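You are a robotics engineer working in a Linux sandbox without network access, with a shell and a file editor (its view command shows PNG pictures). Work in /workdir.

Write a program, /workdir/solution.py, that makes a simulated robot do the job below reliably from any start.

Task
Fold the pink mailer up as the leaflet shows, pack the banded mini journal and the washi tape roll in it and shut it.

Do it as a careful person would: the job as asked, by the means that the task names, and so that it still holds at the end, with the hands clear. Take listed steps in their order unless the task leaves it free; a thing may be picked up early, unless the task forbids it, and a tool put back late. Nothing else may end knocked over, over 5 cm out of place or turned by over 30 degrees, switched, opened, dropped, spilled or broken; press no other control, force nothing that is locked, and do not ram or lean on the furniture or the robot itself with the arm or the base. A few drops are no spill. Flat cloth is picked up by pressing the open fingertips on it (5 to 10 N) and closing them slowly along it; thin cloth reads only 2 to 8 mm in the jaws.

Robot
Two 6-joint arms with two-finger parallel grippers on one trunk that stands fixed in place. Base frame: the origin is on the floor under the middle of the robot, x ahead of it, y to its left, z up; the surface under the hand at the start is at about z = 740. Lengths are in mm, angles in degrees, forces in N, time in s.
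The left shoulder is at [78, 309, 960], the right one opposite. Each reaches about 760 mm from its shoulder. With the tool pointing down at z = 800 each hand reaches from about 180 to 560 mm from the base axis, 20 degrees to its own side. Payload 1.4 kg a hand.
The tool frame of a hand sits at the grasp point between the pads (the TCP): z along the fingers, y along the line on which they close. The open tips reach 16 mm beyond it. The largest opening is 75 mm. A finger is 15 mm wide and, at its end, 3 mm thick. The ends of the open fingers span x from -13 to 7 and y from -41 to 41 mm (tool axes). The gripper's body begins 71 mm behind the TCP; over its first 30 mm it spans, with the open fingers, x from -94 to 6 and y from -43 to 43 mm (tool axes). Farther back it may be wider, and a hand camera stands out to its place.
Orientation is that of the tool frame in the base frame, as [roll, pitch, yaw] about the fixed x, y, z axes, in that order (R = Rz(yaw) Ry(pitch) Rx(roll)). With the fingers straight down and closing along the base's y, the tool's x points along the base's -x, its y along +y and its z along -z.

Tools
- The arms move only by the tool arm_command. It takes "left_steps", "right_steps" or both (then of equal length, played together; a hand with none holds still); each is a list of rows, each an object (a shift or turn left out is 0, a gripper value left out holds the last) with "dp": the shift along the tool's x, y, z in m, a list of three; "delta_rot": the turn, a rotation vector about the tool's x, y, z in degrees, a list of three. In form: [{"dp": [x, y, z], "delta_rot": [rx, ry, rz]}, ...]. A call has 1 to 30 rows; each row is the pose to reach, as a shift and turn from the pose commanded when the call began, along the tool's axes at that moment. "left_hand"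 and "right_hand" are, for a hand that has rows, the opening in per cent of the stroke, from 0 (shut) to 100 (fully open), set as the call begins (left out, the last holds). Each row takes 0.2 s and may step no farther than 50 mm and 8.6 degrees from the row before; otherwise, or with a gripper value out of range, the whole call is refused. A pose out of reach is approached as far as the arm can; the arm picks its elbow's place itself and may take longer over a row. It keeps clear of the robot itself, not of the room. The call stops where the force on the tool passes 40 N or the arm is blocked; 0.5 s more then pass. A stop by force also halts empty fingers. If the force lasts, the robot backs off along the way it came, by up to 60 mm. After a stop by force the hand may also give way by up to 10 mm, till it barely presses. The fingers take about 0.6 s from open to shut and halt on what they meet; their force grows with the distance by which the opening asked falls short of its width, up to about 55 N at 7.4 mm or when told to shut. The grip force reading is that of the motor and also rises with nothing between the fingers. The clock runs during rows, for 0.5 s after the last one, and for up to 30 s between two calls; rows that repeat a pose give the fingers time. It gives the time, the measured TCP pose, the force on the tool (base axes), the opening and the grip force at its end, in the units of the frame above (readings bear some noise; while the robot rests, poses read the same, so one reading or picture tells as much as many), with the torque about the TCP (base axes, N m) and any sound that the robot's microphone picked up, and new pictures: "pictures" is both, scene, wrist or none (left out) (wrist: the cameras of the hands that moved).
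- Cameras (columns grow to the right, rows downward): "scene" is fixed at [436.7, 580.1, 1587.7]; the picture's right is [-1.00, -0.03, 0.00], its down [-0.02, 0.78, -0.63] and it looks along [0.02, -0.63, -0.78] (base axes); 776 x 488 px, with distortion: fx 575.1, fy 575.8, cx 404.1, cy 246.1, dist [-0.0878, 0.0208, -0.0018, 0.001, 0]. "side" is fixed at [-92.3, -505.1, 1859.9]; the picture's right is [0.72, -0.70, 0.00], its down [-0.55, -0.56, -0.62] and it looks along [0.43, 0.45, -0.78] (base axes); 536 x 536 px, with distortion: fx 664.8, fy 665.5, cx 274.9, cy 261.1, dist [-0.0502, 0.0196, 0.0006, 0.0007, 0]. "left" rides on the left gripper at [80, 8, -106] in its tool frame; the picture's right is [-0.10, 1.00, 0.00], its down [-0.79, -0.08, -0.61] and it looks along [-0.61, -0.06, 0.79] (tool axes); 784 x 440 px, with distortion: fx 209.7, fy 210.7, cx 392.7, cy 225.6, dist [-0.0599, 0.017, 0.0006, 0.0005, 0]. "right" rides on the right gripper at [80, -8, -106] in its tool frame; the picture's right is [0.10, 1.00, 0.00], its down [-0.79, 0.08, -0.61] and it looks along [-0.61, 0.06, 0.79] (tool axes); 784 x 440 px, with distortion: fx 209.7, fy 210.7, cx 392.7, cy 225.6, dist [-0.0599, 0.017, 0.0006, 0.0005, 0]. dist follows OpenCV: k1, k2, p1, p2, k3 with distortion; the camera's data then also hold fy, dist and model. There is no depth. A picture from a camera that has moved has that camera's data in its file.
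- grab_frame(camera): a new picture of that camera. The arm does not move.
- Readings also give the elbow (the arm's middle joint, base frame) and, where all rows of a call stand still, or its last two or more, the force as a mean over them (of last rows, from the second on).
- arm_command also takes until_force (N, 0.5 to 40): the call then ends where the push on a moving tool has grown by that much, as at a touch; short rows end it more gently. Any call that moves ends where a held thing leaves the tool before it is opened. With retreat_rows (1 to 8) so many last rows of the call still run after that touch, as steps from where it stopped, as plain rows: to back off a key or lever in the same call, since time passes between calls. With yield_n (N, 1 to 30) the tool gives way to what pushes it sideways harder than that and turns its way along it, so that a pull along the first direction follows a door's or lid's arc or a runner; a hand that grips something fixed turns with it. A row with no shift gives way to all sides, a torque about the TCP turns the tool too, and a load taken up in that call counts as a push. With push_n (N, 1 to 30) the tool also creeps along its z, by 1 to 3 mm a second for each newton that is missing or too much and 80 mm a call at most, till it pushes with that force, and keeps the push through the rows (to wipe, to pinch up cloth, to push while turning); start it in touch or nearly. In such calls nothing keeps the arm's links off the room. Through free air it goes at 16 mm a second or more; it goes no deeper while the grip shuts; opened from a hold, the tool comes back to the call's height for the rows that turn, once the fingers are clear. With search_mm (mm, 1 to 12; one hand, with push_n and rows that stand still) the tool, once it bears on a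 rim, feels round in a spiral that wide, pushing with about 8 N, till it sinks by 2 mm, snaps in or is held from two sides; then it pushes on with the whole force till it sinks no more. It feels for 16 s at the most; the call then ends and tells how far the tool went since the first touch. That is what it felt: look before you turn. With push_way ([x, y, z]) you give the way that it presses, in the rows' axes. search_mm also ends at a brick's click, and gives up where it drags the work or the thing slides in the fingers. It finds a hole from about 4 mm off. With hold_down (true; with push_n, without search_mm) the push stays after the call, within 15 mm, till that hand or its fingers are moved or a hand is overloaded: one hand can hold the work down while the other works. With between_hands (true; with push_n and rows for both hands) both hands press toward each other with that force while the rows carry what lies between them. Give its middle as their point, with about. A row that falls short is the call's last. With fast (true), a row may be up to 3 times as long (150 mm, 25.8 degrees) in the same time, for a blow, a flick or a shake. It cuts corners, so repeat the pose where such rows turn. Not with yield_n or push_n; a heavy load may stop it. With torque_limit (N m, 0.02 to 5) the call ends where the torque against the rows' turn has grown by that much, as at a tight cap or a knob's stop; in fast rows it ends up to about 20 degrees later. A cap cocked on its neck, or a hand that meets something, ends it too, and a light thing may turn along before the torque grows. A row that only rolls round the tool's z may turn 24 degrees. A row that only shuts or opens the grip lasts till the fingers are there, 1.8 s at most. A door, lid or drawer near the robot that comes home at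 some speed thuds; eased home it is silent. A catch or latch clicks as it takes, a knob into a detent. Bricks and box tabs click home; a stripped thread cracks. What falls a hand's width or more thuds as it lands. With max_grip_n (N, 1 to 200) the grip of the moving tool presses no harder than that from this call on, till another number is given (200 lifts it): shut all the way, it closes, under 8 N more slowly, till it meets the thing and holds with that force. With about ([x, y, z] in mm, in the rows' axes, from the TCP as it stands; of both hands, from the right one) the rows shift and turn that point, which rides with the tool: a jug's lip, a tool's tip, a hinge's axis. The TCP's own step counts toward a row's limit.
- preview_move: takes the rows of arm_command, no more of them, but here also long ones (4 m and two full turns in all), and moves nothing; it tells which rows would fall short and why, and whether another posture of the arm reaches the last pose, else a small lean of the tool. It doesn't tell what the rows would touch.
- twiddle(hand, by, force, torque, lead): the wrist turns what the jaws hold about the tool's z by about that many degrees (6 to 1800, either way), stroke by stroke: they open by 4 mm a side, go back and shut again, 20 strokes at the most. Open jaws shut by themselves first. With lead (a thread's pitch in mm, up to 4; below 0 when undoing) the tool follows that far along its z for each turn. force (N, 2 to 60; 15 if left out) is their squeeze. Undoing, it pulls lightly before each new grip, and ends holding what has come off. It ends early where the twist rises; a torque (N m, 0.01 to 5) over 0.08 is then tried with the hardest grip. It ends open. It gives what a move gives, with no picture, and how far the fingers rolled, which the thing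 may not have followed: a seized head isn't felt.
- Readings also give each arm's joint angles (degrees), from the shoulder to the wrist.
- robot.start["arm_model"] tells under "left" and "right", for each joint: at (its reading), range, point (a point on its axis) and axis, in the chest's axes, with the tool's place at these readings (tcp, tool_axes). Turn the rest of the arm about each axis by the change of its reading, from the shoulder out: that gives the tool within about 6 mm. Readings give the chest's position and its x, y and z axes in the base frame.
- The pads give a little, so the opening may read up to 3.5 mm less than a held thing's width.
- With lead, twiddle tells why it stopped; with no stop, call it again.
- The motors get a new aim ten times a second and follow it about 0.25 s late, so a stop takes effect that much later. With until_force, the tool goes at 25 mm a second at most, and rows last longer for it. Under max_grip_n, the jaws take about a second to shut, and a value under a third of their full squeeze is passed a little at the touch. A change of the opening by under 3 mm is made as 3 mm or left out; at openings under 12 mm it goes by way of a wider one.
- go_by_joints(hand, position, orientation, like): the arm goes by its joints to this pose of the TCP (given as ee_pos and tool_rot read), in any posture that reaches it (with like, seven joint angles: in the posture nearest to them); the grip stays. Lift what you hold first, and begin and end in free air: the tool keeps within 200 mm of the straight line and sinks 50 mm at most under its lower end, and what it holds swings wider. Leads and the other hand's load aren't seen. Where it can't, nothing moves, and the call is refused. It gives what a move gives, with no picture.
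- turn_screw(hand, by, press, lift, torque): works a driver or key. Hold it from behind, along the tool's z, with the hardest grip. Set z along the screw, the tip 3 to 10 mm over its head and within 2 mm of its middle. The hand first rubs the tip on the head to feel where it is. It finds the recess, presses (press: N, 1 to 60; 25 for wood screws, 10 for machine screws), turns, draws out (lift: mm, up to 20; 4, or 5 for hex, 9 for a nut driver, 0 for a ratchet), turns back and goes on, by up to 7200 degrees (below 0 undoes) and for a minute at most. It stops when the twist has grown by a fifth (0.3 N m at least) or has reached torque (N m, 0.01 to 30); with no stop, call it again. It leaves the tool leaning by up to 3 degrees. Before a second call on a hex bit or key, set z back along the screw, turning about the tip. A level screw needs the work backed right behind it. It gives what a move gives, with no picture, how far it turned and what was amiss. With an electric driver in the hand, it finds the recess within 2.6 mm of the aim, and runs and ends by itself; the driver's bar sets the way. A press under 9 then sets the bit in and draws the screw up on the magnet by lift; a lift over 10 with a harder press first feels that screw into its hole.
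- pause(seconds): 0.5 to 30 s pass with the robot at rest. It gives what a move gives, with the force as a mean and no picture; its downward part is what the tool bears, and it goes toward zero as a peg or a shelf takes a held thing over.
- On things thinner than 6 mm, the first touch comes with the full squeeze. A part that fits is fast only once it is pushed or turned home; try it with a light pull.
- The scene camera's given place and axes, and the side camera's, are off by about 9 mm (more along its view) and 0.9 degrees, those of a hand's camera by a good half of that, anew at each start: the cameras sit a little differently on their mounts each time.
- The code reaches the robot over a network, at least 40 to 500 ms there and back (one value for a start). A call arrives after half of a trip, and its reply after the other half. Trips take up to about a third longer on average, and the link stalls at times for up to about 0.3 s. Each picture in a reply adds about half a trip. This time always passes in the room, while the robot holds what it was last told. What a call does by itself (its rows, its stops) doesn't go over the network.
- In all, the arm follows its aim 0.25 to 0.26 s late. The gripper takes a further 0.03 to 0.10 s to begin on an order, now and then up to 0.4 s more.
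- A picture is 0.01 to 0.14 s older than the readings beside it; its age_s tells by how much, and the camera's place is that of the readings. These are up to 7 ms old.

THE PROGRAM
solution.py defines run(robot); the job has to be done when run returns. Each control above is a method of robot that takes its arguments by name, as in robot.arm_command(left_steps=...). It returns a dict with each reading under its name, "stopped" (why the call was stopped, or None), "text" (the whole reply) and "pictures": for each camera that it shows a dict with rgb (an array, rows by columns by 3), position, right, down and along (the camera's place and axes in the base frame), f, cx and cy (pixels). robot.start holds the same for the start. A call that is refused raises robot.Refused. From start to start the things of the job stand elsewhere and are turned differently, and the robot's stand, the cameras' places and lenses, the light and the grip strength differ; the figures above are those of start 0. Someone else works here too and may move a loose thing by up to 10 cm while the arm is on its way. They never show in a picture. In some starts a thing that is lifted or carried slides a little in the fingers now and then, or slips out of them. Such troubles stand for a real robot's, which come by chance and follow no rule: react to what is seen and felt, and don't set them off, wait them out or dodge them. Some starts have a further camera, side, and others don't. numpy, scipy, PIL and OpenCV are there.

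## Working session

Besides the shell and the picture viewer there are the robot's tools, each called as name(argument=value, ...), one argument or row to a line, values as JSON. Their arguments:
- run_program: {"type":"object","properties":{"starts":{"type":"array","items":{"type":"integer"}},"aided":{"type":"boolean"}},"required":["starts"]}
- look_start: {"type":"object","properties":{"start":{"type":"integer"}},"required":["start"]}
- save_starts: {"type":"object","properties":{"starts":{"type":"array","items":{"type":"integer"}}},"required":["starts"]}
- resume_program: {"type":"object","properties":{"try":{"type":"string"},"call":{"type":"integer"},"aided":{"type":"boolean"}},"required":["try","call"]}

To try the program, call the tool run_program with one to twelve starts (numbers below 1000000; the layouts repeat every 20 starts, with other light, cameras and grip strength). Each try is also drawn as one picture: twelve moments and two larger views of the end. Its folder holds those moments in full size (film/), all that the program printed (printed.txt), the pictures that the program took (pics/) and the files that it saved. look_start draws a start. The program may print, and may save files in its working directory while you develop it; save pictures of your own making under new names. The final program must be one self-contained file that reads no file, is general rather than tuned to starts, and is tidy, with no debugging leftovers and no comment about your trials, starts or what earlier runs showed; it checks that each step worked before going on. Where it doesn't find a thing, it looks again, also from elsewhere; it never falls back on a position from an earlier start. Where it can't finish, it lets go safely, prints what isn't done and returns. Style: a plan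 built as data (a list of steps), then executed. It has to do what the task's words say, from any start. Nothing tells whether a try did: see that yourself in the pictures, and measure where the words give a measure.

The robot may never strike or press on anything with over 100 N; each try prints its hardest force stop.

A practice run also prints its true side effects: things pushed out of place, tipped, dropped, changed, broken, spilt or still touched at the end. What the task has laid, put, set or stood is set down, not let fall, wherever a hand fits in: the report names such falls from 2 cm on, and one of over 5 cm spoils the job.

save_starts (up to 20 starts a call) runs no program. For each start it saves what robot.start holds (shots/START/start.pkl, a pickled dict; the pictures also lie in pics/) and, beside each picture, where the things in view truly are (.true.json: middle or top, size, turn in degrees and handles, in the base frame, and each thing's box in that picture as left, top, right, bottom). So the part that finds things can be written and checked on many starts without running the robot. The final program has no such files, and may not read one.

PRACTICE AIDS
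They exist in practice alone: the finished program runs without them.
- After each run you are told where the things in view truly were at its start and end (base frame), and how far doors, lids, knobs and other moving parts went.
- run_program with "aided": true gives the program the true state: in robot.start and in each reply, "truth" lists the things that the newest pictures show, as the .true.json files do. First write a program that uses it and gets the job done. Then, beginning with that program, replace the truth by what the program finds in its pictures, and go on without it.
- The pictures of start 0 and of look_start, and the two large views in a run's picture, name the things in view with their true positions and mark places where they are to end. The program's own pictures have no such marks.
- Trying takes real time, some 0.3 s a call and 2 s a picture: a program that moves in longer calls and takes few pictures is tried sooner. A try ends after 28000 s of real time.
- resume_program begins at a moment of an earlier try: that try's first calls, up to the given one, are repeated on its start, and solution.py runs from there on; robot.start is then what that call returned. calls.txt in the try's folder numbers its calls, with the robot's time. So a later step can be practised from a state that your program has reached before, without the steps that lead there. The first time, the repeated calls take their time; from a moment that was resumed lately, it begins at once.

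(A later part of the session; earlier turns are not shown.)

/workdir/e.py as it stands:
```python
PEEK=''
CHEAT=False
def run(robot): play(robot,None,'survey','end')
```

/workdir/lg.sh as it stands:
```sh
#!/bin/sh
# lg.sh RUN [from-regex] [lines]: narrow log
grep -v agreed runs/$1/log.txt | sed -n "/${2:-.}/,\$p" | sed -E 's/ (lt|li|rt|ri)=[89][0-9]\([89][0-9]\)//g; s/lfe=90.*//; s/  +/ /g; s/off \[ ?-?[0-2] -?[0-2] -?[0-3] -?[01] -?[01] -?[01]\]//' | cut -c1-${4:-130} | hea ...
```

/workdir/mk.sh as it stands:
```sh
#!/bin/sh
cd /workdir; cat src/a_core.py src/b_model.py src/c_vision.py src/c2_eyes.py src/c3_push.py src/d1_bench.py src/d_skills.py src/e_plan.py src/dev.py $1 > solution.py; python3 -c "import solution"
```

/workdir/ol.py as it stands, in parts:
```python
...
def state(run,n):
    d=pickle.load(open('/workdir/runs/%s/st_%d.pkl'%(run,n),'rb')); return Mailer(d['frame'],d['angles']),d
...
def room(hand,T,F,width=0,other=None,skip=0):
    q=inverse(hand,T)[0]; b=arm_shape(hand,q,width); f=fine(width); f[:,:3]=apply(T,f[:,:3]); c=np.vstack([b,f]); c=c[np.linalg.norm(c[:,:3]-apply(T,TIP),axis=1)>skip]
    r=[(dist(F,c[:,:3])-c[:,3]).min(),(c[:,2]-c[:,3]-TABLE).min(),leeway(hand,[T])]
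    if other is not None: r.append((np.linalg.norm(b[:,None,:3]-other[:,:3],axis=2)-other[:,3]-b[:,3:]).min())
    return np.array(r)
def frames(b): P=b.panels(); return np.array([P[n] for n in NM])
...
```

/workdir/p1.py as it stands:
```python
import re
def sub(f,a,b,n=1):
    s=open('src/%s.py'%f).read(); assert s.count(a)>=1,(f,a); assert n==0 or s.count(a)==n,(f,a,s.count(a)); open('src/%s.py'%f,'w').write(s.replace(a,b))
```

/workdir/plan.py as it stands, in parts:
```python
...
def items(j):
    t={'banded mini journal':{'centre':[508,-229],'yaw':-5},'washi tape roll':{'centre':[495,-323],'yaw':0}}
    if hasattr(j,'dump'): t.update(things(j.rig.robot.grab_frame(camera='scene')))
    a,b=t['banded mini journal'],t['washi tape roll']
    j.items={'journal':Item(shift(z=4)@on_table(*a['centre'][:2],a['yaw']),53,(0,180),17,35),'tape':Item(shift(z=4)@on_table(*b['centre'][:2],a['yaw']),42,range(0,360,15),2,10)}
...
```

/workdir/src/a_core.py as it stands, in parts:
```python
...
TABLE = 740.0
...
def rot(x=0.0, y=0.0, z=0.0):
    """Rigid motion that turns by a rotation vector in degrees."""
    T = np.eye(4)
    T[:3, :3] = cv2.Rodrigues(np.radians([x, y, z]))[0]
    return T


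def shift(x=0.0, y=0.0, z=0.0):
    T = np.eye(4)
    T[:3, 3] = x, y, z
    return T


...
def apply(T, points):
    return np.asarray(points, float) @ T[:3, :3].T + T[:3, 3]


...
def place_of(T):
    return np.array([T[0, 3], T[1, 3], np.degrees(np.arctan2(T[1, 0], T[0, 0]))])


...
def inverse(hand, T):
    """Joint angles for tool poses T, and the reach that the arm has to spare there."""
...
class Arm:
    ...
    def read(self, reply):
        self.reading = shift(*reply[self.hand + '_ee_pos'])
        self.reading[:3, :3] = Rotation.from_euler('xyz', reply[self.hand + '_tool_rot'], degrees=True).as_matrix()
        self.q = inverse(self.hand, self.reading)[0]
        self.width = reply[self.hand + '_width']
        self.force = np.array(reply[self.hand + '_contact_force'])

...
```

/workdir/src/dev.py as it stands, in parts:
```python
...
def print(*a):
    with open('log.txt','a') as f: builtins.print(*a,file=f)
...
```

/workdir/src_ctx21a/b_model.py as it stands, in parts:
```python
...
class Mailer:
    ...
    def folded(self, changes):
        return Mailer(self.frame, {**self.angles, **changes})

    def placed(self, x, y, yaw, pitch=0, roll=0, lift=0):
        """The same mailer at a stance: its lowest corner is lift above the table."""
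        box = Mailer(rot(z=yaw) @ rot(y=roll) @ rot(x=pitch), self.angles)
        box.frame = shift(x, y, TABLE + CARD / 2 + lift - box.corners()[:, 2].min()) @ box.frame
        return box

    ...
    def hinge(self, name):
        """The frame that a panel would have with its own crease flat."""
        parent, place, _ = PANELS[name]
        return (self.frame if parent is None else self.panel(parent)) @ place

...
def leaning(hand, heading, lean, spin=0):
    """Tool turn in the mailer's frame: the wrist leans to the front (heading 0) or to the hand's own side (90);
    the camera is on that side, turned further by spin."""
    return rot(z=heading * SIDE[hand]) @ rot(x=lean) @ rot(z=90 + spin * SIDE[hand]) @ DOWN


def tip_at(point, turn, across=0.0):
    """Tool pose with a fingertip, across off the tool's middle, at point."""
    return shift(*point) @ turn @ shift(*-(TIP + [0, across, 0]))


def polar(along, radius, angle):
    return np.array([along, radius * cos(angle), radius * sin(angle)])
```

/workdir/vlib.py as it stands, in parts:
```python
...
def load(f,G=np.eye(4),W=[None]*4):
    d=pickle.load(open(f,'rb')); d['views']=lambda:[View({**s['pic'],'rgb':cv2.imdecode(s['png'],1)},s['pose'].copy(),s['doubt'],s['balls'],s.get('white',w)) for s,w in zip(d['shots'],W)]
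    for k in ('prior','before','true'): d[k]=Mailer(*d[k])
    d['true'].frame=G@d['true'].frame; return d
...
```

View /workdir/runs/146_start78/film.png

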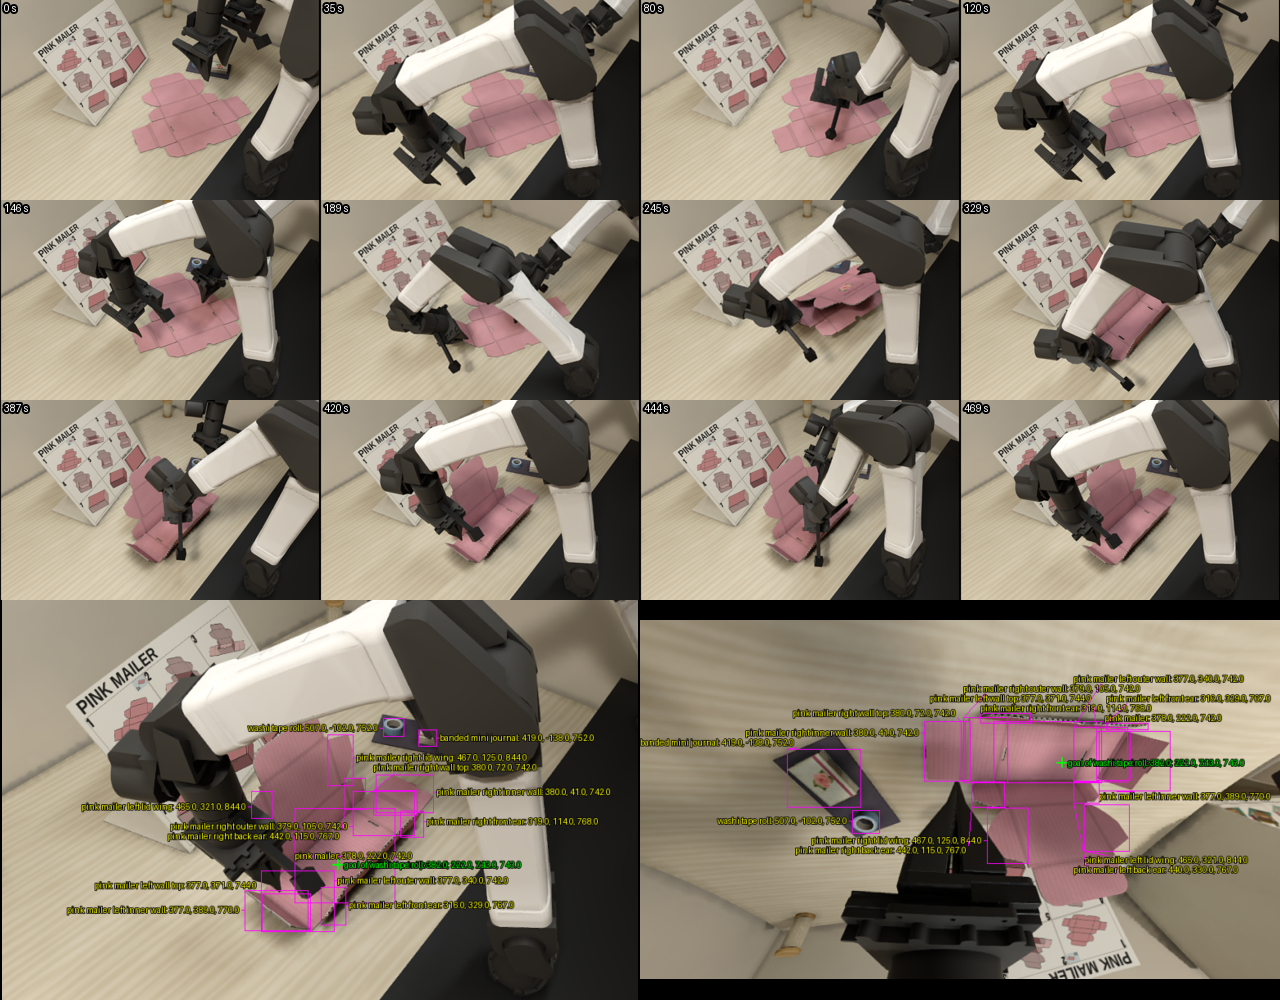

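```bash
cd /workdir && cat go.sh && python3 - <<'E'
from p1 import sub
sub('d_skills', "for sweep in ((0, 20, 40, 60, 85), [110], [goal - 10], [goal]):", "for sweep in SWEEP(goal):")
E
./go.sh 146_start78 177 rbe rbe rbe "CHEAT=False
ATTEMPTS=1
SWEEP=lambda goal: ([-15],[0],[10],[20],[40],[60],[85],[110],[goal-10],[goal])"
```

```text
#!/bin/sh
# go.sh TRY CALL first last [PEEK steps] [extra python]
cd /workdir
if [ "$1" = "-" ]; then st=None; else st="('$1',$2)"; fi
printf "PEEK='$5'\n$6\ndef run(robot): play(robot,$st,'$3','$4')\n" > e.py; ./mk.sh e.py
```

resume_program(
  try="146_start78",
  call=177,
  aided=true,
)

```text
start 78: the program ran to its end; ended at 379 s after 34 calls; force stops 0; side effects: none; picture: runs/147_start78/film.png
truly, at the start (base frame, mm): pink mailer middle [335.0, 160.0, 741.0], turned -117.0 degrees; banded mini journal middle [419.0, -138.0, 752.0], turned 116.0 degrees; pink mailer inside top [338.0, 158.0, 743.0], turned -117.0 degrees; washi tape roll middle [507.0, -102.0, 752.0], turned -68.0 degrees; pink mailer right inner wall middle [252.0, -1.0, 741.0], turned to -0.0 degrees (shut 90.0, open 0.0); pink mailer right wall top middle [266.0, 27.0, 741.0], turned to -0.0 degrees (shut 90.0, open 0.0); pink mailer right back ear middle [356.0, 28.0, 741.0], turned to 0.0 degrees (shut 90.0, open 0.0); pink mailer right outer wall middle [281.0, 55.0, 741.0], turned to -0.0 degrees (shut 90.0, open 0.0); order board middle [456.0, -123.0, 742.0], turned 112.0 degrees; pink mailer right lid wing middle [432.0, -1.0, 741.0], turned to 0.0 degrees (shut 90.0, open 0.0); pink mailer front wall middle [264.0, 196.0, 741.0], turned to 0.0 degrees (shut 90.0, open 0.0); pink mailer right front ear middle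 [215.0, 101.0, 741.0], turned to -0.0 degrees (shut 90.0, open 0.0); pink mailer left front ear middle [314.0, 291.0, 741.0], turned to -0.0 degrees (shut 90.0, open 0.0); pink mailer left outer wall middle [389.0, 264.0, 741.0], turned to -0.0 degrees (shut 90.0, open 0.0); pink mailer back wall middle [406.0, 123.0, 741.0], turned to -0.0 degrees (shut 90.0, open 0.0); pink mailer left wall top middle [404.0, 293.0, 741.0], turned to -0.0 degrees (shut 90.0, open 0.0)
truly, at the end (base frame, mm): pink mailer middle [376.0, 201.0, 741.0], turned -90.0 degrees; banded mini journal middle [419.0, -138.0, 752.0], turned 116.0 degrees; pink mailer inside top [380.0, 201.0, 743.0], turned -90.0 degrees; washi tape roll middle [507.0, -102.0, 752.0], turned -68.0 degrees; pink mailer left inner wall middle [375.0, 367.0, 770.0], turned to 13.1 degrees (shut 90.0, open 0.0); pink mailer right inner wall middle [378.0, 20.0, 742.0], turned to 0.4 degrees (shut 90.0, open 0.0); pink mailer right front ear middle [318.0, 93.0, 768.0], turned to -3.4 degrees (shut 90.0, open 0.0); pink mailer right wall top middle [377.0, 51.0, 742.0], turned to 0.6 degrees (shut 90.0, open 0.0); pink mailer left lid wing middle [465.0, 300.0, 843.0], turned to 0.0 degrees (shut 90.0, open 0.0); pink mailer left front ear middle [315.0, 308.0, 768.0], turned to -7.6 degrees (shut 90.0, open 0.0); pink mailer left wall top middle [375.0, 350.0, 744.0], turned to 44.4 degrees (shut 90.0, open 0.0); pink mailer right outer wall middle [377.0, 84.0, 742.0], turned to 0.2 degrees (shut 90.0, open 0.0); pink mailer left outer wall middle [376.0, 319.0, 742.0], turned to 0.1 degrees (shut 90.0, open 0.0); pink mailer left back ear middle [439.0, 309.0, 767.0], turned to -6.4 degrees (shut 90.0, open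 0.0); pink mailer right lid wing middle [466.0, 104.0, 843.0], turned to 0.0 degrees (shut 90.0, open 0.0); pink mailer right back ear middle [440.0, 94.0, 767.0], turned to -4.4 degrees (shut 90.0, open 0.0)
truly, parts that move: pink mailer right inner wall turns from 90 (shut) to 0 (open) degrees: -0 at the start, -0 to 0.4 on the way, 0.4 at the end; pink mailer right wall top turns from 90 (shut) to 0 (open) degrees: -0 at the start, -0 to 0.6 on the way, 0.6 at the end; pink mailer right back ear turns from 90 (shut) to 0 (open) degrees: 0 at the start, -18.5 to 18.3 on the way, -4.4 at the end; pink mailer right outer wall turns from 90 (shut) to 0 (open) degrees: -0 at the start, -0 to 1.1 on the way, 0.2 at the end; pink mailer right lid wing turns from 90 (shut) to 0 (open) degrees: 0 at the start, -1.6 to 0.1 on the way, 0 at the end; pink mailer front wall turns from 90 (shut) to 0 (open) degrees: 0 at the start, 0 to 143.2 on the way, 76.4 at the end; pink mailer right front ear turns from 90 (shut) to 0 (open) degrees: -0 at the start, -16.9 to 6.6 on the way, -3.4 at the end; pink mailer left front ear turns from 90 (shut) to 0 (open) degrees: -0 at the start, -19.4 to -0 on the way, -7.6 at the end
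LEFT rbe ['rbe'] 0 cheats 0 clicks 33s
```

```bash
cd /workdir && cat runs/147_start78/log.txt | cut -c1-200; ls runs/147_start78/pics | tail -22 | tr '\n' ' '
```

```text
  183 look 3 lo lt=44(51)  
  188 look 3 rw lt=44(50)  
  191 pinned front=76(85) lt=44(50) li=13(10) | err [0.6 2.4 0.8] F [-2.8 -0.3 16.8] w 0.0
  196 look 10 ri off [ 1 -6 -3  0  0 -1]  
  settle miss 19
rbe: the right hand is caught on something
MARK 200 TROUBLE rbe t=363 [388 207 -88   0   0   2] front=78 back=69 lfe=-9 lbe=-5 lt=48 li=9 rfe=-4 rbe=-4
  207 look 42 ri lt=44(49) rw=0(-8) rt=1(37)  
209 STOP ('stopped in row 7 (right hand): the arm was blocked; the commanded pose is now the measured one', [367.1, 0.5, 913.5], [-6.4, -4.6, -2.1], [37.7, 41.2, 0.0, 64.4, 70.7, 82.1, 38.6])
  agreed left True [-0.2 -0.1 -0.1  0.   0.   0. ] None
  agreed right True [-5.7 -4.4 -5.5 -1.   1.3 -0.1] None
220_left.json 220_left.png 221_right.json 221_right.png 224_scene.json 224_scene.png 226_scene.json 226_scene.png 227_side.json 227_side.png 228_left.json 228_left.png 229_right.json 229_right.png 237_scene.json 237_scene.png 238_side.json 238_side.png 239_left.json 239_left.png 240_right.json 240_right.png 
```

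```bash
cd /workdir && cat tr.py; python3 tr.py 146_start78 160 245 | grep '^r' | cut -c1-170; tail -12 runs/147_start78/log.txt | cut -c1-250
```

```text
import sys,pickle,numpy as np
np.set_printoptions(precision=1,suppress=True,linewidth=200)
T=pickle.load(open('/workdir/runs/%s/trace.pkl'%sys.argv[1],'rb')); a,b=int(sys.argv[2]),int(sys.argv[3])
for hand,n,cmd,q,push,miss,lag,st in T:
    if a<=n<=b: print(hand[0],n,len(cmd),'cmd',cmd[-1],'q',q,'miss %.1f'%miss,'lag',lag,(st or '')[:30])
r 160 9 cmd [ 38.6  28.6 137.3 -37.   51.  -88.8] q [ 38.7  28.1 137.4 -37.   51.2 -88.5] miss 2.6 lag [-0.  0. -0.  0. -0. -0.] 
r 165 1 cmd [ 38.4  28.9 137.6 -37.3  50.8 -89. ] q [ 38.7  28.7 137.6 -37.7  51.2 -88.4] miss 1.6 lag [-0.1  0.3 -0.  -0.  -0.1 -0.3] 
r 166 1 cmd [ 38.3  28.8 137.7 -37.   50.7 -89.2] q [ 38.3  28.7 137.8 -37.   50.7 -88.9] miss 2.5 lag [-0.2  0.2  0.   0.3 -0.3 -0.5] 
r 167 1 cmd [ 38.5  28.7 137.7 -37.2  51.  -89.1] q [ 38.3  28.7 137.8 -37.6  50.7 -88.9] miss 0.7 lag [-0.1  0.1 -0.   0.1 -0.  -0.4] 
r 168 5 cmd [ 43.3  36.6 130.2 -39.7  55.2 -85.6] q [ 43.   36.2 130.7 -39.4  54.4 -85.9] miss 2.4 lag [ 0.1  0.  -0.1  0.3  0.2 -0.2] 
r 169 5 cmd [ 43.2  35.9 129.6 -38.4  55.  -85.7] q [ 43.2  36.2 129.9 -39.3  54.8 -85.6] miss 1.2 lag [ 0.1  0.  -0.1  0.3  0.2 -0.2] 
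r 170 22 cmd [ 27.9  27.8 110.7  24.1  28.2  -6. ] q [ 28.3  27.5 110.7  22.6  31.8 -11. ] miss 15.2 lag [ 0.1  0.  -0.1  0.3  0.2 -0.2] 
r 172 14 cmd [ 47.1  36.7 116.2 -10.7  61.8 -32. ] q [ 46.8  35.9 116.4 -11.   62.4 -31.7] miss 6.8 lag [ 0.1  0.  -0.1  0.3  0.2 -0.2] 
r 173 6 cmd [ 43.6  28.  122.1  -6.3  59.5 -35. ] q [ 43.8  28.3 122.3  -7.4  59.9 -34.6] miss 2.2 lag [ 0.1  0.  -0.1  0.3  0.2 -0.2] 
r 179 27 cmd [38.  44.  61.9 73.5 82.6 39.3] q [38.5 43.7 62.1 73.2 82.6 39.3] miss 4.2 lag [ 0.  0. -0.  0.  0. -0.] 
r 192 7 cmd [27.2 78.6 34.6 54.4 51.8 34.6] q [27.3 78.4 33.  55.7 51.9 35. ] miss 9.5 lag [-0.  0. -0.  0.  0. -0.] 
r 197 3 cmd [28.6 86.8 23.8 55.1 52.7 38. ] q [28.4 87.3 24.4 55.9 52.4 38.1] miss 16.7 lag [-0.1  0.2  1.3 -1.  -0.1 -0.3] 
r 198 1 cmd [28.8 86.2 22.4 55.2 53.  38.1] q [28.7 87.7 20.3 56.7 52.8 38.2] miss 3.0 lag [ 0.1 -0.4 -0.2 -0.9  0.2 -0.1] 
r 199 1 cmd [28.8 85.4 24.2 54.7 53.  38.2] q [28.7 85.7 21.3 55.3 52.7 38.2] miss 18.6 lag [ 0.1 -1.2  1.6 -1.4  0.2 -0.1] 
r 200 1 cmd [28.7 86.1 25.2 55.4 53.  38.2] q [28.7 84.4 26.6 53.6 52.8 38.2] miss 2.9 lag [ 0.1 -0.5  2.6 -0.7  0.2 -0. ] 
r 201 11 cmd [39.7 49.7 97.2 -2.  76.5 71.2] q [37.8 45.7 97.  -8.4 76.3 71.9] miss 62.2 lag [ 0.1 -0.5  2.6 -0.7  0.2 -0. ] 
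r 210 7 cmd [38.9 45.7 58.9 74.6 82.7 40.2] q [38.9 46.3 58.9 74.9 82.3 40.6] miss 4.1 lag [ 0.  0.  0.  0.  0. -0.] 
r 215 1 cmd [38.9 45.7 58.9 74.6 82.7 40.2] q [38.9 46.2 58.8 74.9 82.3 40.6] miss 3.3 lag [ 0. -0. -0. -0.  0. -0.] 
r 224 7 cmd [28.2 76.6 38.8 50.7 52.4 37.1] q [28.2 76.1 37.2 51.3 52.5 37.4] miss 12.9 lag [ 0. -0.  0. -0.  0. -0.] 
r 229 3 cmd [29.5 88.3 21.  56.9 52.7 38.2] q [29.4 88.2 21.2 57.7 52.7 38.3] miss 11.7 lag [-0.1  0.4  1.3 -0.6 -0.1 -0.2] 
r 230 1 cmd [29.7 88.1 19.9 56.6 52.8 38.3] q [29.6 88.7 21.  57.7 52.7 38.4] miss 14.5 lag [ 0.1  0.1  0.1 -0.8 -0.  -0.1] 
r 231 1 cmd [29.7 87.5 19.  56.4 52.8 38.3] q [29.5 88.2 18.5 57.1 52.8 38.2] miss 6.5 lag [ 0.1 -0.4 -0.8 -1.   0.1 -0.1] 
r 232 1 cmd [29.7 87.4 20.  56.7 52.8 38.4] q [29.6 87.  20.1 56.  52.8 38.4] miss 11.8 lag [ 0.1 -0.6  0.2 -0.8  0.1  0. ] 
r 241 7 cmd [38.8 45.5 59.2 74.5 82.7 40.1] q [38.5 43.1 61.2 71.8 82.1 39.7] miss 12.0 lag [ 0. -0.  0. -0.  0.  0.] stopped in row 7 (right hand):
  183 look 3 lo lt=44(51)  
  188 look 3 rw lt=44(50)  
  191 pinned front=76(85) lt=44(50) li=13(10) | err [0.6 2.4 0.8] F [-2.8 -0.3 16.8] w 0.0
  196 look 10 ri off [ 1 -6 -3  0  0 -1]  
  settle miss 19
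rbe: the right hand is caught on something
MARK 200 TROUBLE rbe t=363 [388 207 -88   0   0   2] front=78 back=69 lfe=-9 lbe=-5 lt=48 li=9 rfe=-4 rbe=-4
  207 look 42 ri lt=44(49) rw=0(-8) rt=1(37)  
209 STOP ('stopped in row 7 (right hand): the arm was blocked; the commanded pose is now the measured one', [367.1, 0.5, 913.5], [-6.4, -4.6, -2.1], [37.7, 41.2, 0.0, 64.4, 70.7, 82.1, 38.6])
  agreed left True [-0.2 -0.1 -0.1  0.   0.   0. ] None
  agreed right True [-5.7 -4.4 -5.5 -1.   1.3 -0.1] None
```

```bash
cd /workdir && cat lim.py; cat > j3.py <<'E'
import sys,pickle,glob,re,numpy as np
# least J3 commanded per step and hand
out={}
for d in sorted(glob.glob('/workdir/runs/%s_start*'%sys.argv[1])):
    try: T=pickle.load(open(d+'/trace.pkl','rb'))
    except Exception: continue
    marks=[(int(m.group(1)),m.group(2)) for m in re.finditer(r'MARK (\d+) (?:TROUBLE )?(\w+)',open(d+'/log.txt').read())]
    for hand,n,cmd,q,push,miss,lag,st in T:
        step=next((s for k,s in marks if k>=n),'?')
        v=min(c[2] for c in cmd); k=(step,hand[0]); out.setdefault(k,{}); out[k][d[-2:]]=min(out[k].get(d[-2:],999),v)
for k,v in out.items():
    if min(v.values())<48: print(k,' '.join('%.0f'%x for x in sorted(v.values())))
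E
python3 j3.py 146; python3 j3.py 140; grep -n "def leaning" -A8 src/*.py | head -20
```

```text
import sys,pickle,glob,re,numpy as np,collections
LOW=np.array([-148,-88,2,-88,2,-118.]);HIGH=np.array([173,118,175,88,178,118.])
R=collections.defaultdict(list)
for d in sorted(glob.glob('/workdir/runs/%s_start*'%sys.argv[1])):
    try: T=pickle.load(open(d+'/trace.pkl','rb'))
    except: continue
    marks=[(int(m.group(1)),m.group(2)) for m in re.finditer(r'MARK (\d+) (?:TROUBLE )?(\w+)',open(d+'/log.txt').read())]
    best={}
    for hand,n,cmd,q,push,miss,lag,st in T:
        step=next((s for k,s in marks if n<=k),'?'); c=np.array(cmd); m=np.minimum(c-LOW,HIGH-c); m[:,2]=np.minimum(m[:,2],c[:,2]-13.8)
        j=m.min(0).argmin(); key=step,hand[0]
        if key not in best or m.min()<best[key][0]: best[key]=(m.min(),j+1,miss)
    for k,v in best.items(): R[k].append(v)
for k,v in R.items():
    v.sort()
    if v[0][0]<3: print(k,' '.join('%.0f(J%d,%.0f)'%x for x in v[:6]))
('survey', 'r') 36 37 41 44 44 44 46 46 47 47
('scoop1', 'l') 35 47 55 62 68 81 83 84 99
('rbe', 'r') 19 37 38 39 41 43 44 44 51
('roll', 'r') 43 43 45 46 47 47 49 49
('lbe', 'l') 42 50 57 60 61 62 67 67
('wing1', 'l') 36 44 49 52 53 55 60 61
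('wing2', 'r') 40 55 55 57 57 60 63 65
('shut', 'r') 14 24 24 27 28 30 32 35
('survey', 'r') 37 41 41 44 44 44 45 46 46 46 51 60
('scoop1', 'l') 35 48 57 59 63 68 81 87 87 92 98
('rbe', 'r') 36 36 40 42 42 43 48 49 50 51 54
('roll', 'r') 44 45 45 46 46 46 47 49 49 52 54
('regrouped', 'l') 26 92 98
('lbe', 'l') 44 52 55 58 59 60 60 62 62 64 67
('wing1', 'l') 24 45 49 50 51 53 55 56 57 58 60
('wing2', 'r') 39 55 58 59 59 59 60 62 66 66
('shut', 'r') 14 14 14 14 14 34 36 39 40 45
('?', 'l') 29
src/b_model.py:116:def leaning(hand, heading, lean, spin=0):
src/b_model.py-117-    """Tool turn in the mailer's frame: the wrist leans to the front (heading 0) or to the hand's own side (90);
src/b_model.py-118-    the camera is on that side, turned further by spin."""
src/b_model.py-119-    return rot(z=heading * SIDE[hand]) @ rot(x=lean) @ rot(z=90 + spin * SIDE[hand]) @ DOWN
src/b_model.py-120-
src/b_model.py-121-
src/b_model.py-122-def tip_at(point, turn, across=0.0):
src/b_model.py-123-    """Tool pose with a fingertip, across off the tool's middle, at point."""
src/b_model.py-124-    return shift(*point) @ turn @ shift(*-(TIP + [0, across, 0]))
--
src/old_skills4.py:8:def leaning(hand, heading, lean, spin=0):
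src/old_skills4.py-9-    """Tool turn in the mailer's frame: the wrist leans to the front (heading 0) or to the hand's own side (90);
src/old_skills4.py-10-    the camera is on that side, turned further by spin."""
src/old_skills4.py-11-    return rot(z=heading * SIDE[hand]) @ rot(x=lean) @ rot(z=90 + spin * SIDE[hand]) @ DOWN
src/old_skills4.py-12-
src/old_skills4.py-13-
src/old_skills4.py-14-class Lever:
src/old_skills4.py-15-    """A panel, and one finger of a hand that works on its free edge."""
src/old_skills4.py-16-
```

```bash
cd /workdir && cat ol.py | head -30; cat src/b_model.py | sed -n 1,115p
```

```text
import pickle,time,itertools
for _f in ('a_core','b_model','c_vision','c2_eyes','c3_push','d1_bench','d_skills'): exec(open('/workdir/src/%s.py'%_f).read())
np.set_printoptions(precision=1, suppress=True, linewidth=200)
def state(run,n):
    d=pickle.load(open('/workdir/runs/%s/st_%d.pkl'%(run,n),'rb')); return Mailer(d['frame'],d['angles']),d
NM=list(PANELS); DT=[]
for n in NM:
    m=np.ones((420,400),np.uint8); cv2.fillPoly(m,[np.round(CORNERS[n][:,:2]+200).astype(np.int32)],0); DT.append(cv2.distanceTransform(m,cv2.DIST_L2,5))
DT=np.array(DT)
def dist(F,P):
    L=np.einsum('kji,knj->kni',F[:,:3,:3],P[None]-F[:,None,:3,3]); c=np.clip(np.round(L[...,:2]+200),0,399).astype(int)
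    return np.hypot(DT[np.arange(len(F))[:,None],c[...,1],c[...,0]],L[...,2]).min(0)-1.5
def fine(width):
    b=[]
    for z in np.arange(14,-34,-3.):
        back=np.interp(-z,[-14,-7,0,11,22,33],[-2,-11,-20,-35,-50,-98]); r=np.interp(-z,[-14,-7,0,11,22,33],[3,4,5,8,12,15])/2
        for x in np.linspace(back+r,7-r,2+int((7-back)/5)): b+=[(x,s*(width/2+r),z-r+2,r) for s in (-1,1)]
    return np.array(b)
def room(hand,T,F,width=0,other=None,skip=0):
    q=inverse(hand,T)[0]; b=arm_shape(hand,q,width); f=fine(width); f[:,:3]=apply(T,f[:,:3]); c=np.vstack([b,f]); c=c[np.linalg.norm(c[:,:3]-apply(T,TIP),axis=1)>skip]
    r=[(dist(F,c[:,:3])-c[:,3]).min(),(c[:,2]-c[:,3]-TABLE).min(),leeway(hand,[T])]
    if other is not None: r.append((np.linalg.norm(b[:,None,:3]-other[:,:3],axis=2)-other[:,3]-b[:,3:]).min())
    return np.array(r)
def frames(b): P=b.panels(); return np.array([P[n] for n in NM])
def search(hand,cases,other=None,width=0,H=range(-30,181,15),L=range(0,81,10),S=range(-180,180,20),top=4,wts=(1,1,0.7,0.3),skip=0):
    trees=[frames(b) for b,_ in cases]; out=[]
    for h,l,s in itertools.product(H,L,S):
        Ts=[tip_at(p,rot(z=place_of(b.frame)[2])@leaning(hand,h,l,s)) for b,p in cases]
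        if leeway(hand,Ts)<2: continue
        r=np.min([room(hand,T,t,width,other,skip) for T,t in zip(Ts,trees)],0); out.append(((r*wts[:len(r)]).min(),(h,l,s),r))


# ---------------------------------------------------------------- the mailer
# Its frame: origin in the middle of the floor, x to the right, y toward the lid.
# A panel's frame: x along its crease, y away from it, z out of its inner face.

CARD = 3.0


def crease(x, y, heading):
    return shift(x, y) @ rot(z=heading - 90)


def mirrored(half):
    return half + [(-x, y) for x, y in half[::-1]]


def panel_table():
    """name: (parent, crease in the parent's frame, outline)"""
    ear = [(3.5, 0), (3.5, 45), (6.5, 48), (39.5, 48), (54.5, 22), (56, 0)]
    wing = [(3.5, 0), (6.5, 13), (16.5, 28), (32.5, 41), (45.5, 49.5), (75.5, 49.5), (92.5, 0)]
    table = {
        'floor': (None, shift(z=CARD / 2), mirrored([(88.3, -51.5), (88.3, 51.5)])),
        'front': ('floor', crease(0, -51.5, -90), mirrored([(85, 0), (85, 57.5), (10, 57.5), (7, 50.5), (2, 47.7)])),
        'back': ('floor', crease(0, 51.5, 90), mirrored([(85, 0), (85, 58)])),
        'lid': ('back', crease(0, 58, 90), mirrored([(77, 0), (77, 100)])),
        'flap': ('lid', crease(0, 100, 90), mirrored([(73, 0), (73, 31.5), (70.3, 41.5), (63, 48.8), (53, 51.5)]))}
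    for side, s in SIDE.items():
        out = 90 - 90 * s
        table.update({
            side + ' front ear': ('front', crease(-85 * s, 0, 180 - out), [(s * x, y) for x, y in ear]),
            side + ' back ear': ('back', crease(85 * s, 0, out), [(-s * x, y) for x, y in ear]),
            side + ' wing': ('lid', crease(77 * s, 0, out), [(-s * x, y) for x, y in wing]),
            side + ' outer': ('floor', crease(88.3 * s, 0, out), mirrored([(53, 0), (53, 57.9)])),
            side + ' top': (side + ' outer', crease(0, 57.9, 90), mirrored([(49, 0), (49, 6.9)])),
            side + ' inner': (side + ' top', crease(0, 6.9, 90), mirrored([(49, 0), (45.5, 56.9), (8.5, 56.9), (8.5, 59.9)]))})
    return table


PANELS = panel_table()
CREASES = [name for name in PANELS if name != 'floor']


def dots_on(outline, step=7):
    outline = np.array(outline, np.float32)
    grid = np.mgrid[-90:91:step, -52:101:step].reshape(2, -1).T
    inside = [p for p in grid if cv2.pointPolygonTest(outline, (float(p[0]), float(p[1])), False) > 0]
    rim = [p for a, b in zip(outline, np.roll(outline, 1, 0)) for p in np.linspace(a, b, 2 + int(np.linalg.norm(b - a) / step))]
    dots = np.array(inside + rim)
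    return np.c_[dots, np.zeros(len(dots))]


CORNERS = {name: np.c_[outline, np.zeros(len(outline))] for name, (_, _, outline) in PANELS.items()}
DOTS = {name: dots_on(outline) for name, (_, _, outline) in PANELS.items()}


class Mailer:
    """Where the mailer lies and how far each crease is folded."""

    def __init__(self, frame, angles=None):
        self.frame = frame
        self.angles = dict(angles or dict.fromkeys(CREASES, 0.0))

    def folded(self, changes):
        return Mailer(self.frame, {**self.angles, **changes})

    def placed(self, x, y, yaw, pitch=0, roll=0, lift=0):
        """The same mailer at a stance: its lowest corner is lift above the table."""
        box = Mailer(rot(z=yaw) @ rot(y=roll) @ rot(x=pitch), self.angles)
        box.frame = shift(x, y, TABLE + CARD / 2 + lift - box.corners()[:, 2].min()) @ box.frame
        return box

    def stance(self):
        pitch, roll, yaw = Rotation.from_matrix(self.frame[:3, :3]).as_euler('xyz', degrees=True)
        return np.array([*self.frame[:2, 3], yaw, pitch, roll, self.corners()[:, 2].min() - TABLE - CARD / 2])

    def toward(self, other, share):
        angles = {name: angle + share * (other.angles[name] - angle) for name, angle in self.angles.items()}
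        return Mailer(self.frame, angles).placed(*self.stance() + share * (other.stance() - self.stance()))

    def hinge(self, name):
        """The frame that a panel would have with its own crease flat."""
        parent, place, _ = PANELS[name]
        return (self.frame if parent is None else self.panel(parent)) @ place

    def panel(self, name):
        return self.hinge(name) @ rot(x=self.angles.get(name, 0))

    def panels(self):
        frames = {None: self.frame}
        for name, (parent, place, _) in PANELS.items():
            frames[name] = frames[parent] @ place @ rot(x=self.angles.get(name, 0))
        return frames

    def dots(self, table=DOTS):
        frames = self.panels()
        return np.vstack([apply(frames[name], table[name]) for name in PANELS])

    def corners(self):
        return self.dots(CORNERS)

    def corners_of(self, name):
        return apply(self.panel(name), CORNERS[name])


def upright(angle, lean, camera):
    """Tool turn in a crease's frame: the fingers lie in the plane at angle about the crease, the wrist
    leans toward the camera's side by lean, and that side is +x or -x."""
    T = np.eye(4)
    T[:3, 2] = -camera * sin(lean), -cos(lean), 0
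    T[:3, 0] = camera * cos(lean), -sin(lean), 0
    T[:3, 1] = np.cross(T[:3, 2], T[:3, 0])
    return rot(x=angle) @ T
```

```bash
cd /workdir && cat > t1.py <<'E'
exec(open('ol.py').read())
box,d=state('146_start78',177)
def pose(b,angle,radius,h,l,s,height=15):
    C=b.hinge('right back ear'); p=apply(C,polar(-height,radius,angle)-polar(0,5,angle+90)); p[2]=max(p[2],TABLE+13)
    return tip_at(p,rot(z=place_of(b.frame)[2])@leaning('right',h,l,s))@shift(x=4)
b=box.placed(388,210,-88).folded({'back':69})
for hls in [(95,42,-97),(95,50,-97),(85,42,-97),(80,46,-93),(80,50,-90),(70,46,-90),(75,50,-85),(70,50,-80),(60,48,-80),(85,50,-80),(85,52,-60)]:
    o=[]
    for a,r in ((-30,45),(0,33),(20,33),(40,33)):
        T=pose(b,a,r,*hls); bb=b.folded({'right back ear':max(a,-5)}); q=inverse('right',T)[0]
        o.append('%3.0f %s'%(q[2],room('right',T,frames(bb),skip=12).round().astype(int)))
    print(hls,' | '.join(o))
E
python3 t1.py
```

```text
(95, 42, -97)  39 [ 9 13  6] |  53 [-4 14 15] |  59 [-1 18 20] |  63 [ 2 22 24]
(95, 50, -97)  48 [10 12 12] |  60 [-4 13 21] |  65 [ 0 17 26] |  69 [ 4 21 30]
(85, 42, -97)  61 [ 7 13 22] |  70 [-5 14 31] |  75 [-3 18 35] |  78 [ 1 22 39]
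(80, 46, -93)  72 [ 6 13 33] |  80 [-4 14 42] |  84 [-4 18 46] |  86 [ 1 22 49]
(80, 50, -90)  75 [ 7 13 37] |  83 [-4 14 45] |  86 [-3 18 50] |  89 [ 2 22 48]
(70, 46, -90)  84 [ 2 13 46] |  90 [-4 14 51] |  93 [-4 18 48] |  96 [ 0 22 44]
(75, 50, -85)  81 [ 5 13 43] |  88 [-4 14 52] |  91 [-4 18 49] |  94 [ 1 22 46]
(70, 50, -80)  86 [ 3 14 50] |  92 [-4 15 50] |  95 [-4 19 46] |  98 [ 0 23 43]
(60, 48, -80)  93 [ 0 14 53] |  98 [-4 15 46] | 101 [-4 19 43] | 103 [-2 23 39]
(85, 50, -80)  67 [ 7 14 28] |  75 [-4 15 36] |  80 [-2 19 41] |  83 [ 2 23 45]
(85, 52, -60)  70 [ 7 16 30] |  77 [-4 17 39] |  81 [-2 21 44] |  84 [ 3 25 47]
```

```bash
cd /workdir && python3 - <<'E'
from p1 import sub
sub('d_skills', "for sweep in SWEEP(goal):", "for sweep in ((0, 20, 40, 60, 85), [110], [goal - 10], [goal]):")
sub('d_skills', "(146, 15, (20, 115, 165), (95, 40, 30), (42, 42, 42), (-97, -80, -85))", "(146, 15, (20, 115, 165), (86, 40, 30), (47, 42, 42), (-90, -80, -85))")
E
./lg.sh 146_start76 'MARK.*roll2' 45 170; echo; ./lg.sh 146_start99 'MARK.*survey' 26 200; ./lg.sh 146_start99 'MARK.*rfe' 26 260
```

```text
MARK 497 roll2 t=789 [402 95 -90 0 0 -1] front=88 back=90 
 packed? tape 0
 spot tape 2.86 [351.2 -65.2 1.5]
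 hover 0.21 [353.2 -64. -1.5]
pack1: the tape is no longer there
MARK 515 TROUBLE pack1 t=808 [402 95 -90 0 0 -1] front=88 back=90 
 519 look 3 rbe  
 525 look 2 rbe 
MARK 525 regrouped t=814 [400 92 -91 0 0 -2] front=88 back=89 
 packed? tape 0
 spot tape 2.85 [351.2 -66. 6. ]
 hover 0.06 [353.2 -63.2 0. ]
pack1: the tape is no longer there
MARK 540 TROUBLE pack1 t=825 [400 92 -91 0 0 -2] front=88 back=89 
 544 look 3 rbe  
 550 look 3 rbe 
MARK 550 regrouped t=831 [400 92 -91 0 0 -2] front=89 back=89 
 packed? tape 0
 spot tape 2.85 [351.2 -65.2 6. ]
 hover 0.3 [352.4 -64. -6. ]
pack1: the tape is no longer there
MARK 565 TROUBLE pack1 t=842 [400 92 -91 0 0 -2] front=89 back=89 
 569 look 3 rbe  
 575 look 3 rbe  
MARK 575 regrouped t=848 [400 92 -91 0 0 -2] front=88 back=89 
 packed? tape 0
 spot tape 2.84 [350.4 -65.2 -6. ]
 hover 1.06 [351.6 -64. -6. ]
 gripped tape 41.4
 600 look 3 rw 
 607 down | err [-1.3 -0.3 -0.1] F [-0.5 0.1 0.8] w 41.4
 packed? tape 232
 617 look 3 rw  
MARK 617 pack1 t=887 [400 92 -90 0 0 -1] front=88 back=89 
 packed? journal 504
 spot journal 3.0 [ 409.5 -139.2 -140.5]
 hover 3.43 [ 408.5 -137.2 -137.5]
 gripped journal 52.1
 642 look 3 lo  
 650 down | err [-1.8 -0.4 4.8] F [-0.8 -0. -0.3] w 52.1
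 packed? journal 3056
 660 look 3 ro  
MARK 660 pack2 t=930 [399 92 -91 0 0 -1] front=88 back=90 
 666 look 4 rw  
 669 pinned | err [-1.6 -0.4 1.5] F [ 2.5 -2.7 17.4] w 0.0

MARK 72 survey t=100 [253 227 -88 0 0 -1] 
 80 look 1 front 
 worth -21 of 12 [252.9 227.5 -88. ]
82 !! out of reach left (row 8: the arm would meet the robot's body; short by 3.0 mm and 1.0 degrees) [198.2, 421.1, 789.3] [-156.7, 1.1, 136.4]
scoop1: the left arm was stopped on its way
MARK 83 TROUBLE scoop1 t=120 [253 227 -88 0 0 -1] flap=-2
 87 look 1 front 
 93 look 2 ro  
MARK 93 regrouped t=126 [253 227 -88 0 0 -1] front=-2 lo=-2 ro=-2
 101 look 2 ro  
 worth -22 of 12 [252.9 227.3 -88. ]
 107 look 3 lo  
 pushed left [-180. -51.3 0. ] 8 to [ 312.1 223.4 -118.6]
 116 look 3 lo  JUMP [33.3 1.4 6.3] 
 worth 4 of 12 [ 345.4 224.8 -112.3]
 122 look 2 ri  
 pushed left [-214. 27. 0.] 2 to [ 343.7 196.4 -117.1]
 132 look 3 lo  
 worth 12 of 12 [ 338.6 182.9 -116.8]
 138 look 3 lo  
 142 pinned | err [-1.1 -1.2 1.8] F [ 2.8 -2.1 15.1] w 0.0
 147 look 2 lfe  
 150 scoop | err [-2.2 -0.6 -3.3] F [-8.3 1.6 1.6] w 44.9
 151 scoop | err [-2. -0.7 -1.7] F [-6.8 -0.7 2.2] w 44.7
 152 scoop | err [-1.1 -0.6 -0.8] F [-7.2 -0.4 4.1] w 44.8
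 157 look 2 lfe lt=2(7)  
MARK 273 rfe t=412 [381 204 -88 0 0 -1] front=78 back=70 lfe=-8 lbe=-10 lt=46 li=10 rfe=82 rbe=84
 278 look 2 rfe 
 282 scoop | err [ 3.9 -1.6 -9.6] F [ 5.9 1.3 -0.1] w 45.1
 283 scoop | err [ 5.9 -1.5 -6.6] F [5.1 2.7 1. ] w 44.9
 284 scoop | err [ 1.8 -1.5 -1.7] F [ 9.5 -2.8 2.2] w 44.9
 289 look 2 front 
 295 scoop | err [-2.7 -0.2 -2.1] F [0.1 1.2 0.3] w 44.7
 296 scoop | err [ 0.6 -0.9 0.3] F [ 1. 2.5 -1.2] w 44.7
 300 bitten | err [-10.3 4. 4.9] F [-4.3 0.7 -0.1] w 2.1
 301 break 26 | err [-4.1 1. -0.7] F [-2.8 -1.9 0.4] w 2.1
 302 break 40 | err [-2.3 -0.7 -2.4] F [11.1 -3.6 2.3] w 2.1
 303 break 64 | err [ 1.8 -0.9 -3.6] F [14.5 -3.7 2.6] w 2.1
304 STOP ('stopped in row 5 (right hand): the arm was blocked; the commanded pose is now the measured one', [366.8, 57.2, 802.0], [0.6, 0.4, 0.6], [53.2, 57.5, 0.0, 59.7, 60.5, 112.3, 49.8])
scoop2: the right arm was stopped at the side flap
MARK 307 TROUBLE scoop2 t=451 [382 204 -88 0 0 -1] front=78 back=70 lfe=-8 lbe=-9 lt=45 li=11 rfe=82 rbe=85 rt=94 ri=6
 317 look 3 lfe 
 323 look 2 lo 
MARK 323 regrouped t=465 [374 198 -87 0 0 0] front=78 back=70 lfe=-6 lbe=-9 lt=45 li=12 rfe=81 rbe=85 ro=2 rt=40 ri=9
 329 look 4 ri 
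 332 pinned | err [ 0.5 -2.3 -2.5] F [-1.3 3.9 9.7] w 0.0
 337 look 2 rfe 
 341 in | err [ 0.3 -1.2 2.6] F [ 1.5 -3.2 1.2] w 30.1
 342 bitten | err [ 0.5 -0.9 2.8] F [ 2.4 -1.1 0.3] w 2.2
 343 lifted | err [-4.1 -1. 8.1] F [ 1. 1.1 -1.7] w 2.2
 349 look 2 lo 
MARK 349 scoop2 t=491 [374 197 -87 0 0 -1] front=77 back=69 lfe=-7 lbe=-9 lt=45 li=12 rfe=82 rbe=85 ro=20 rt=42 ri=8
```

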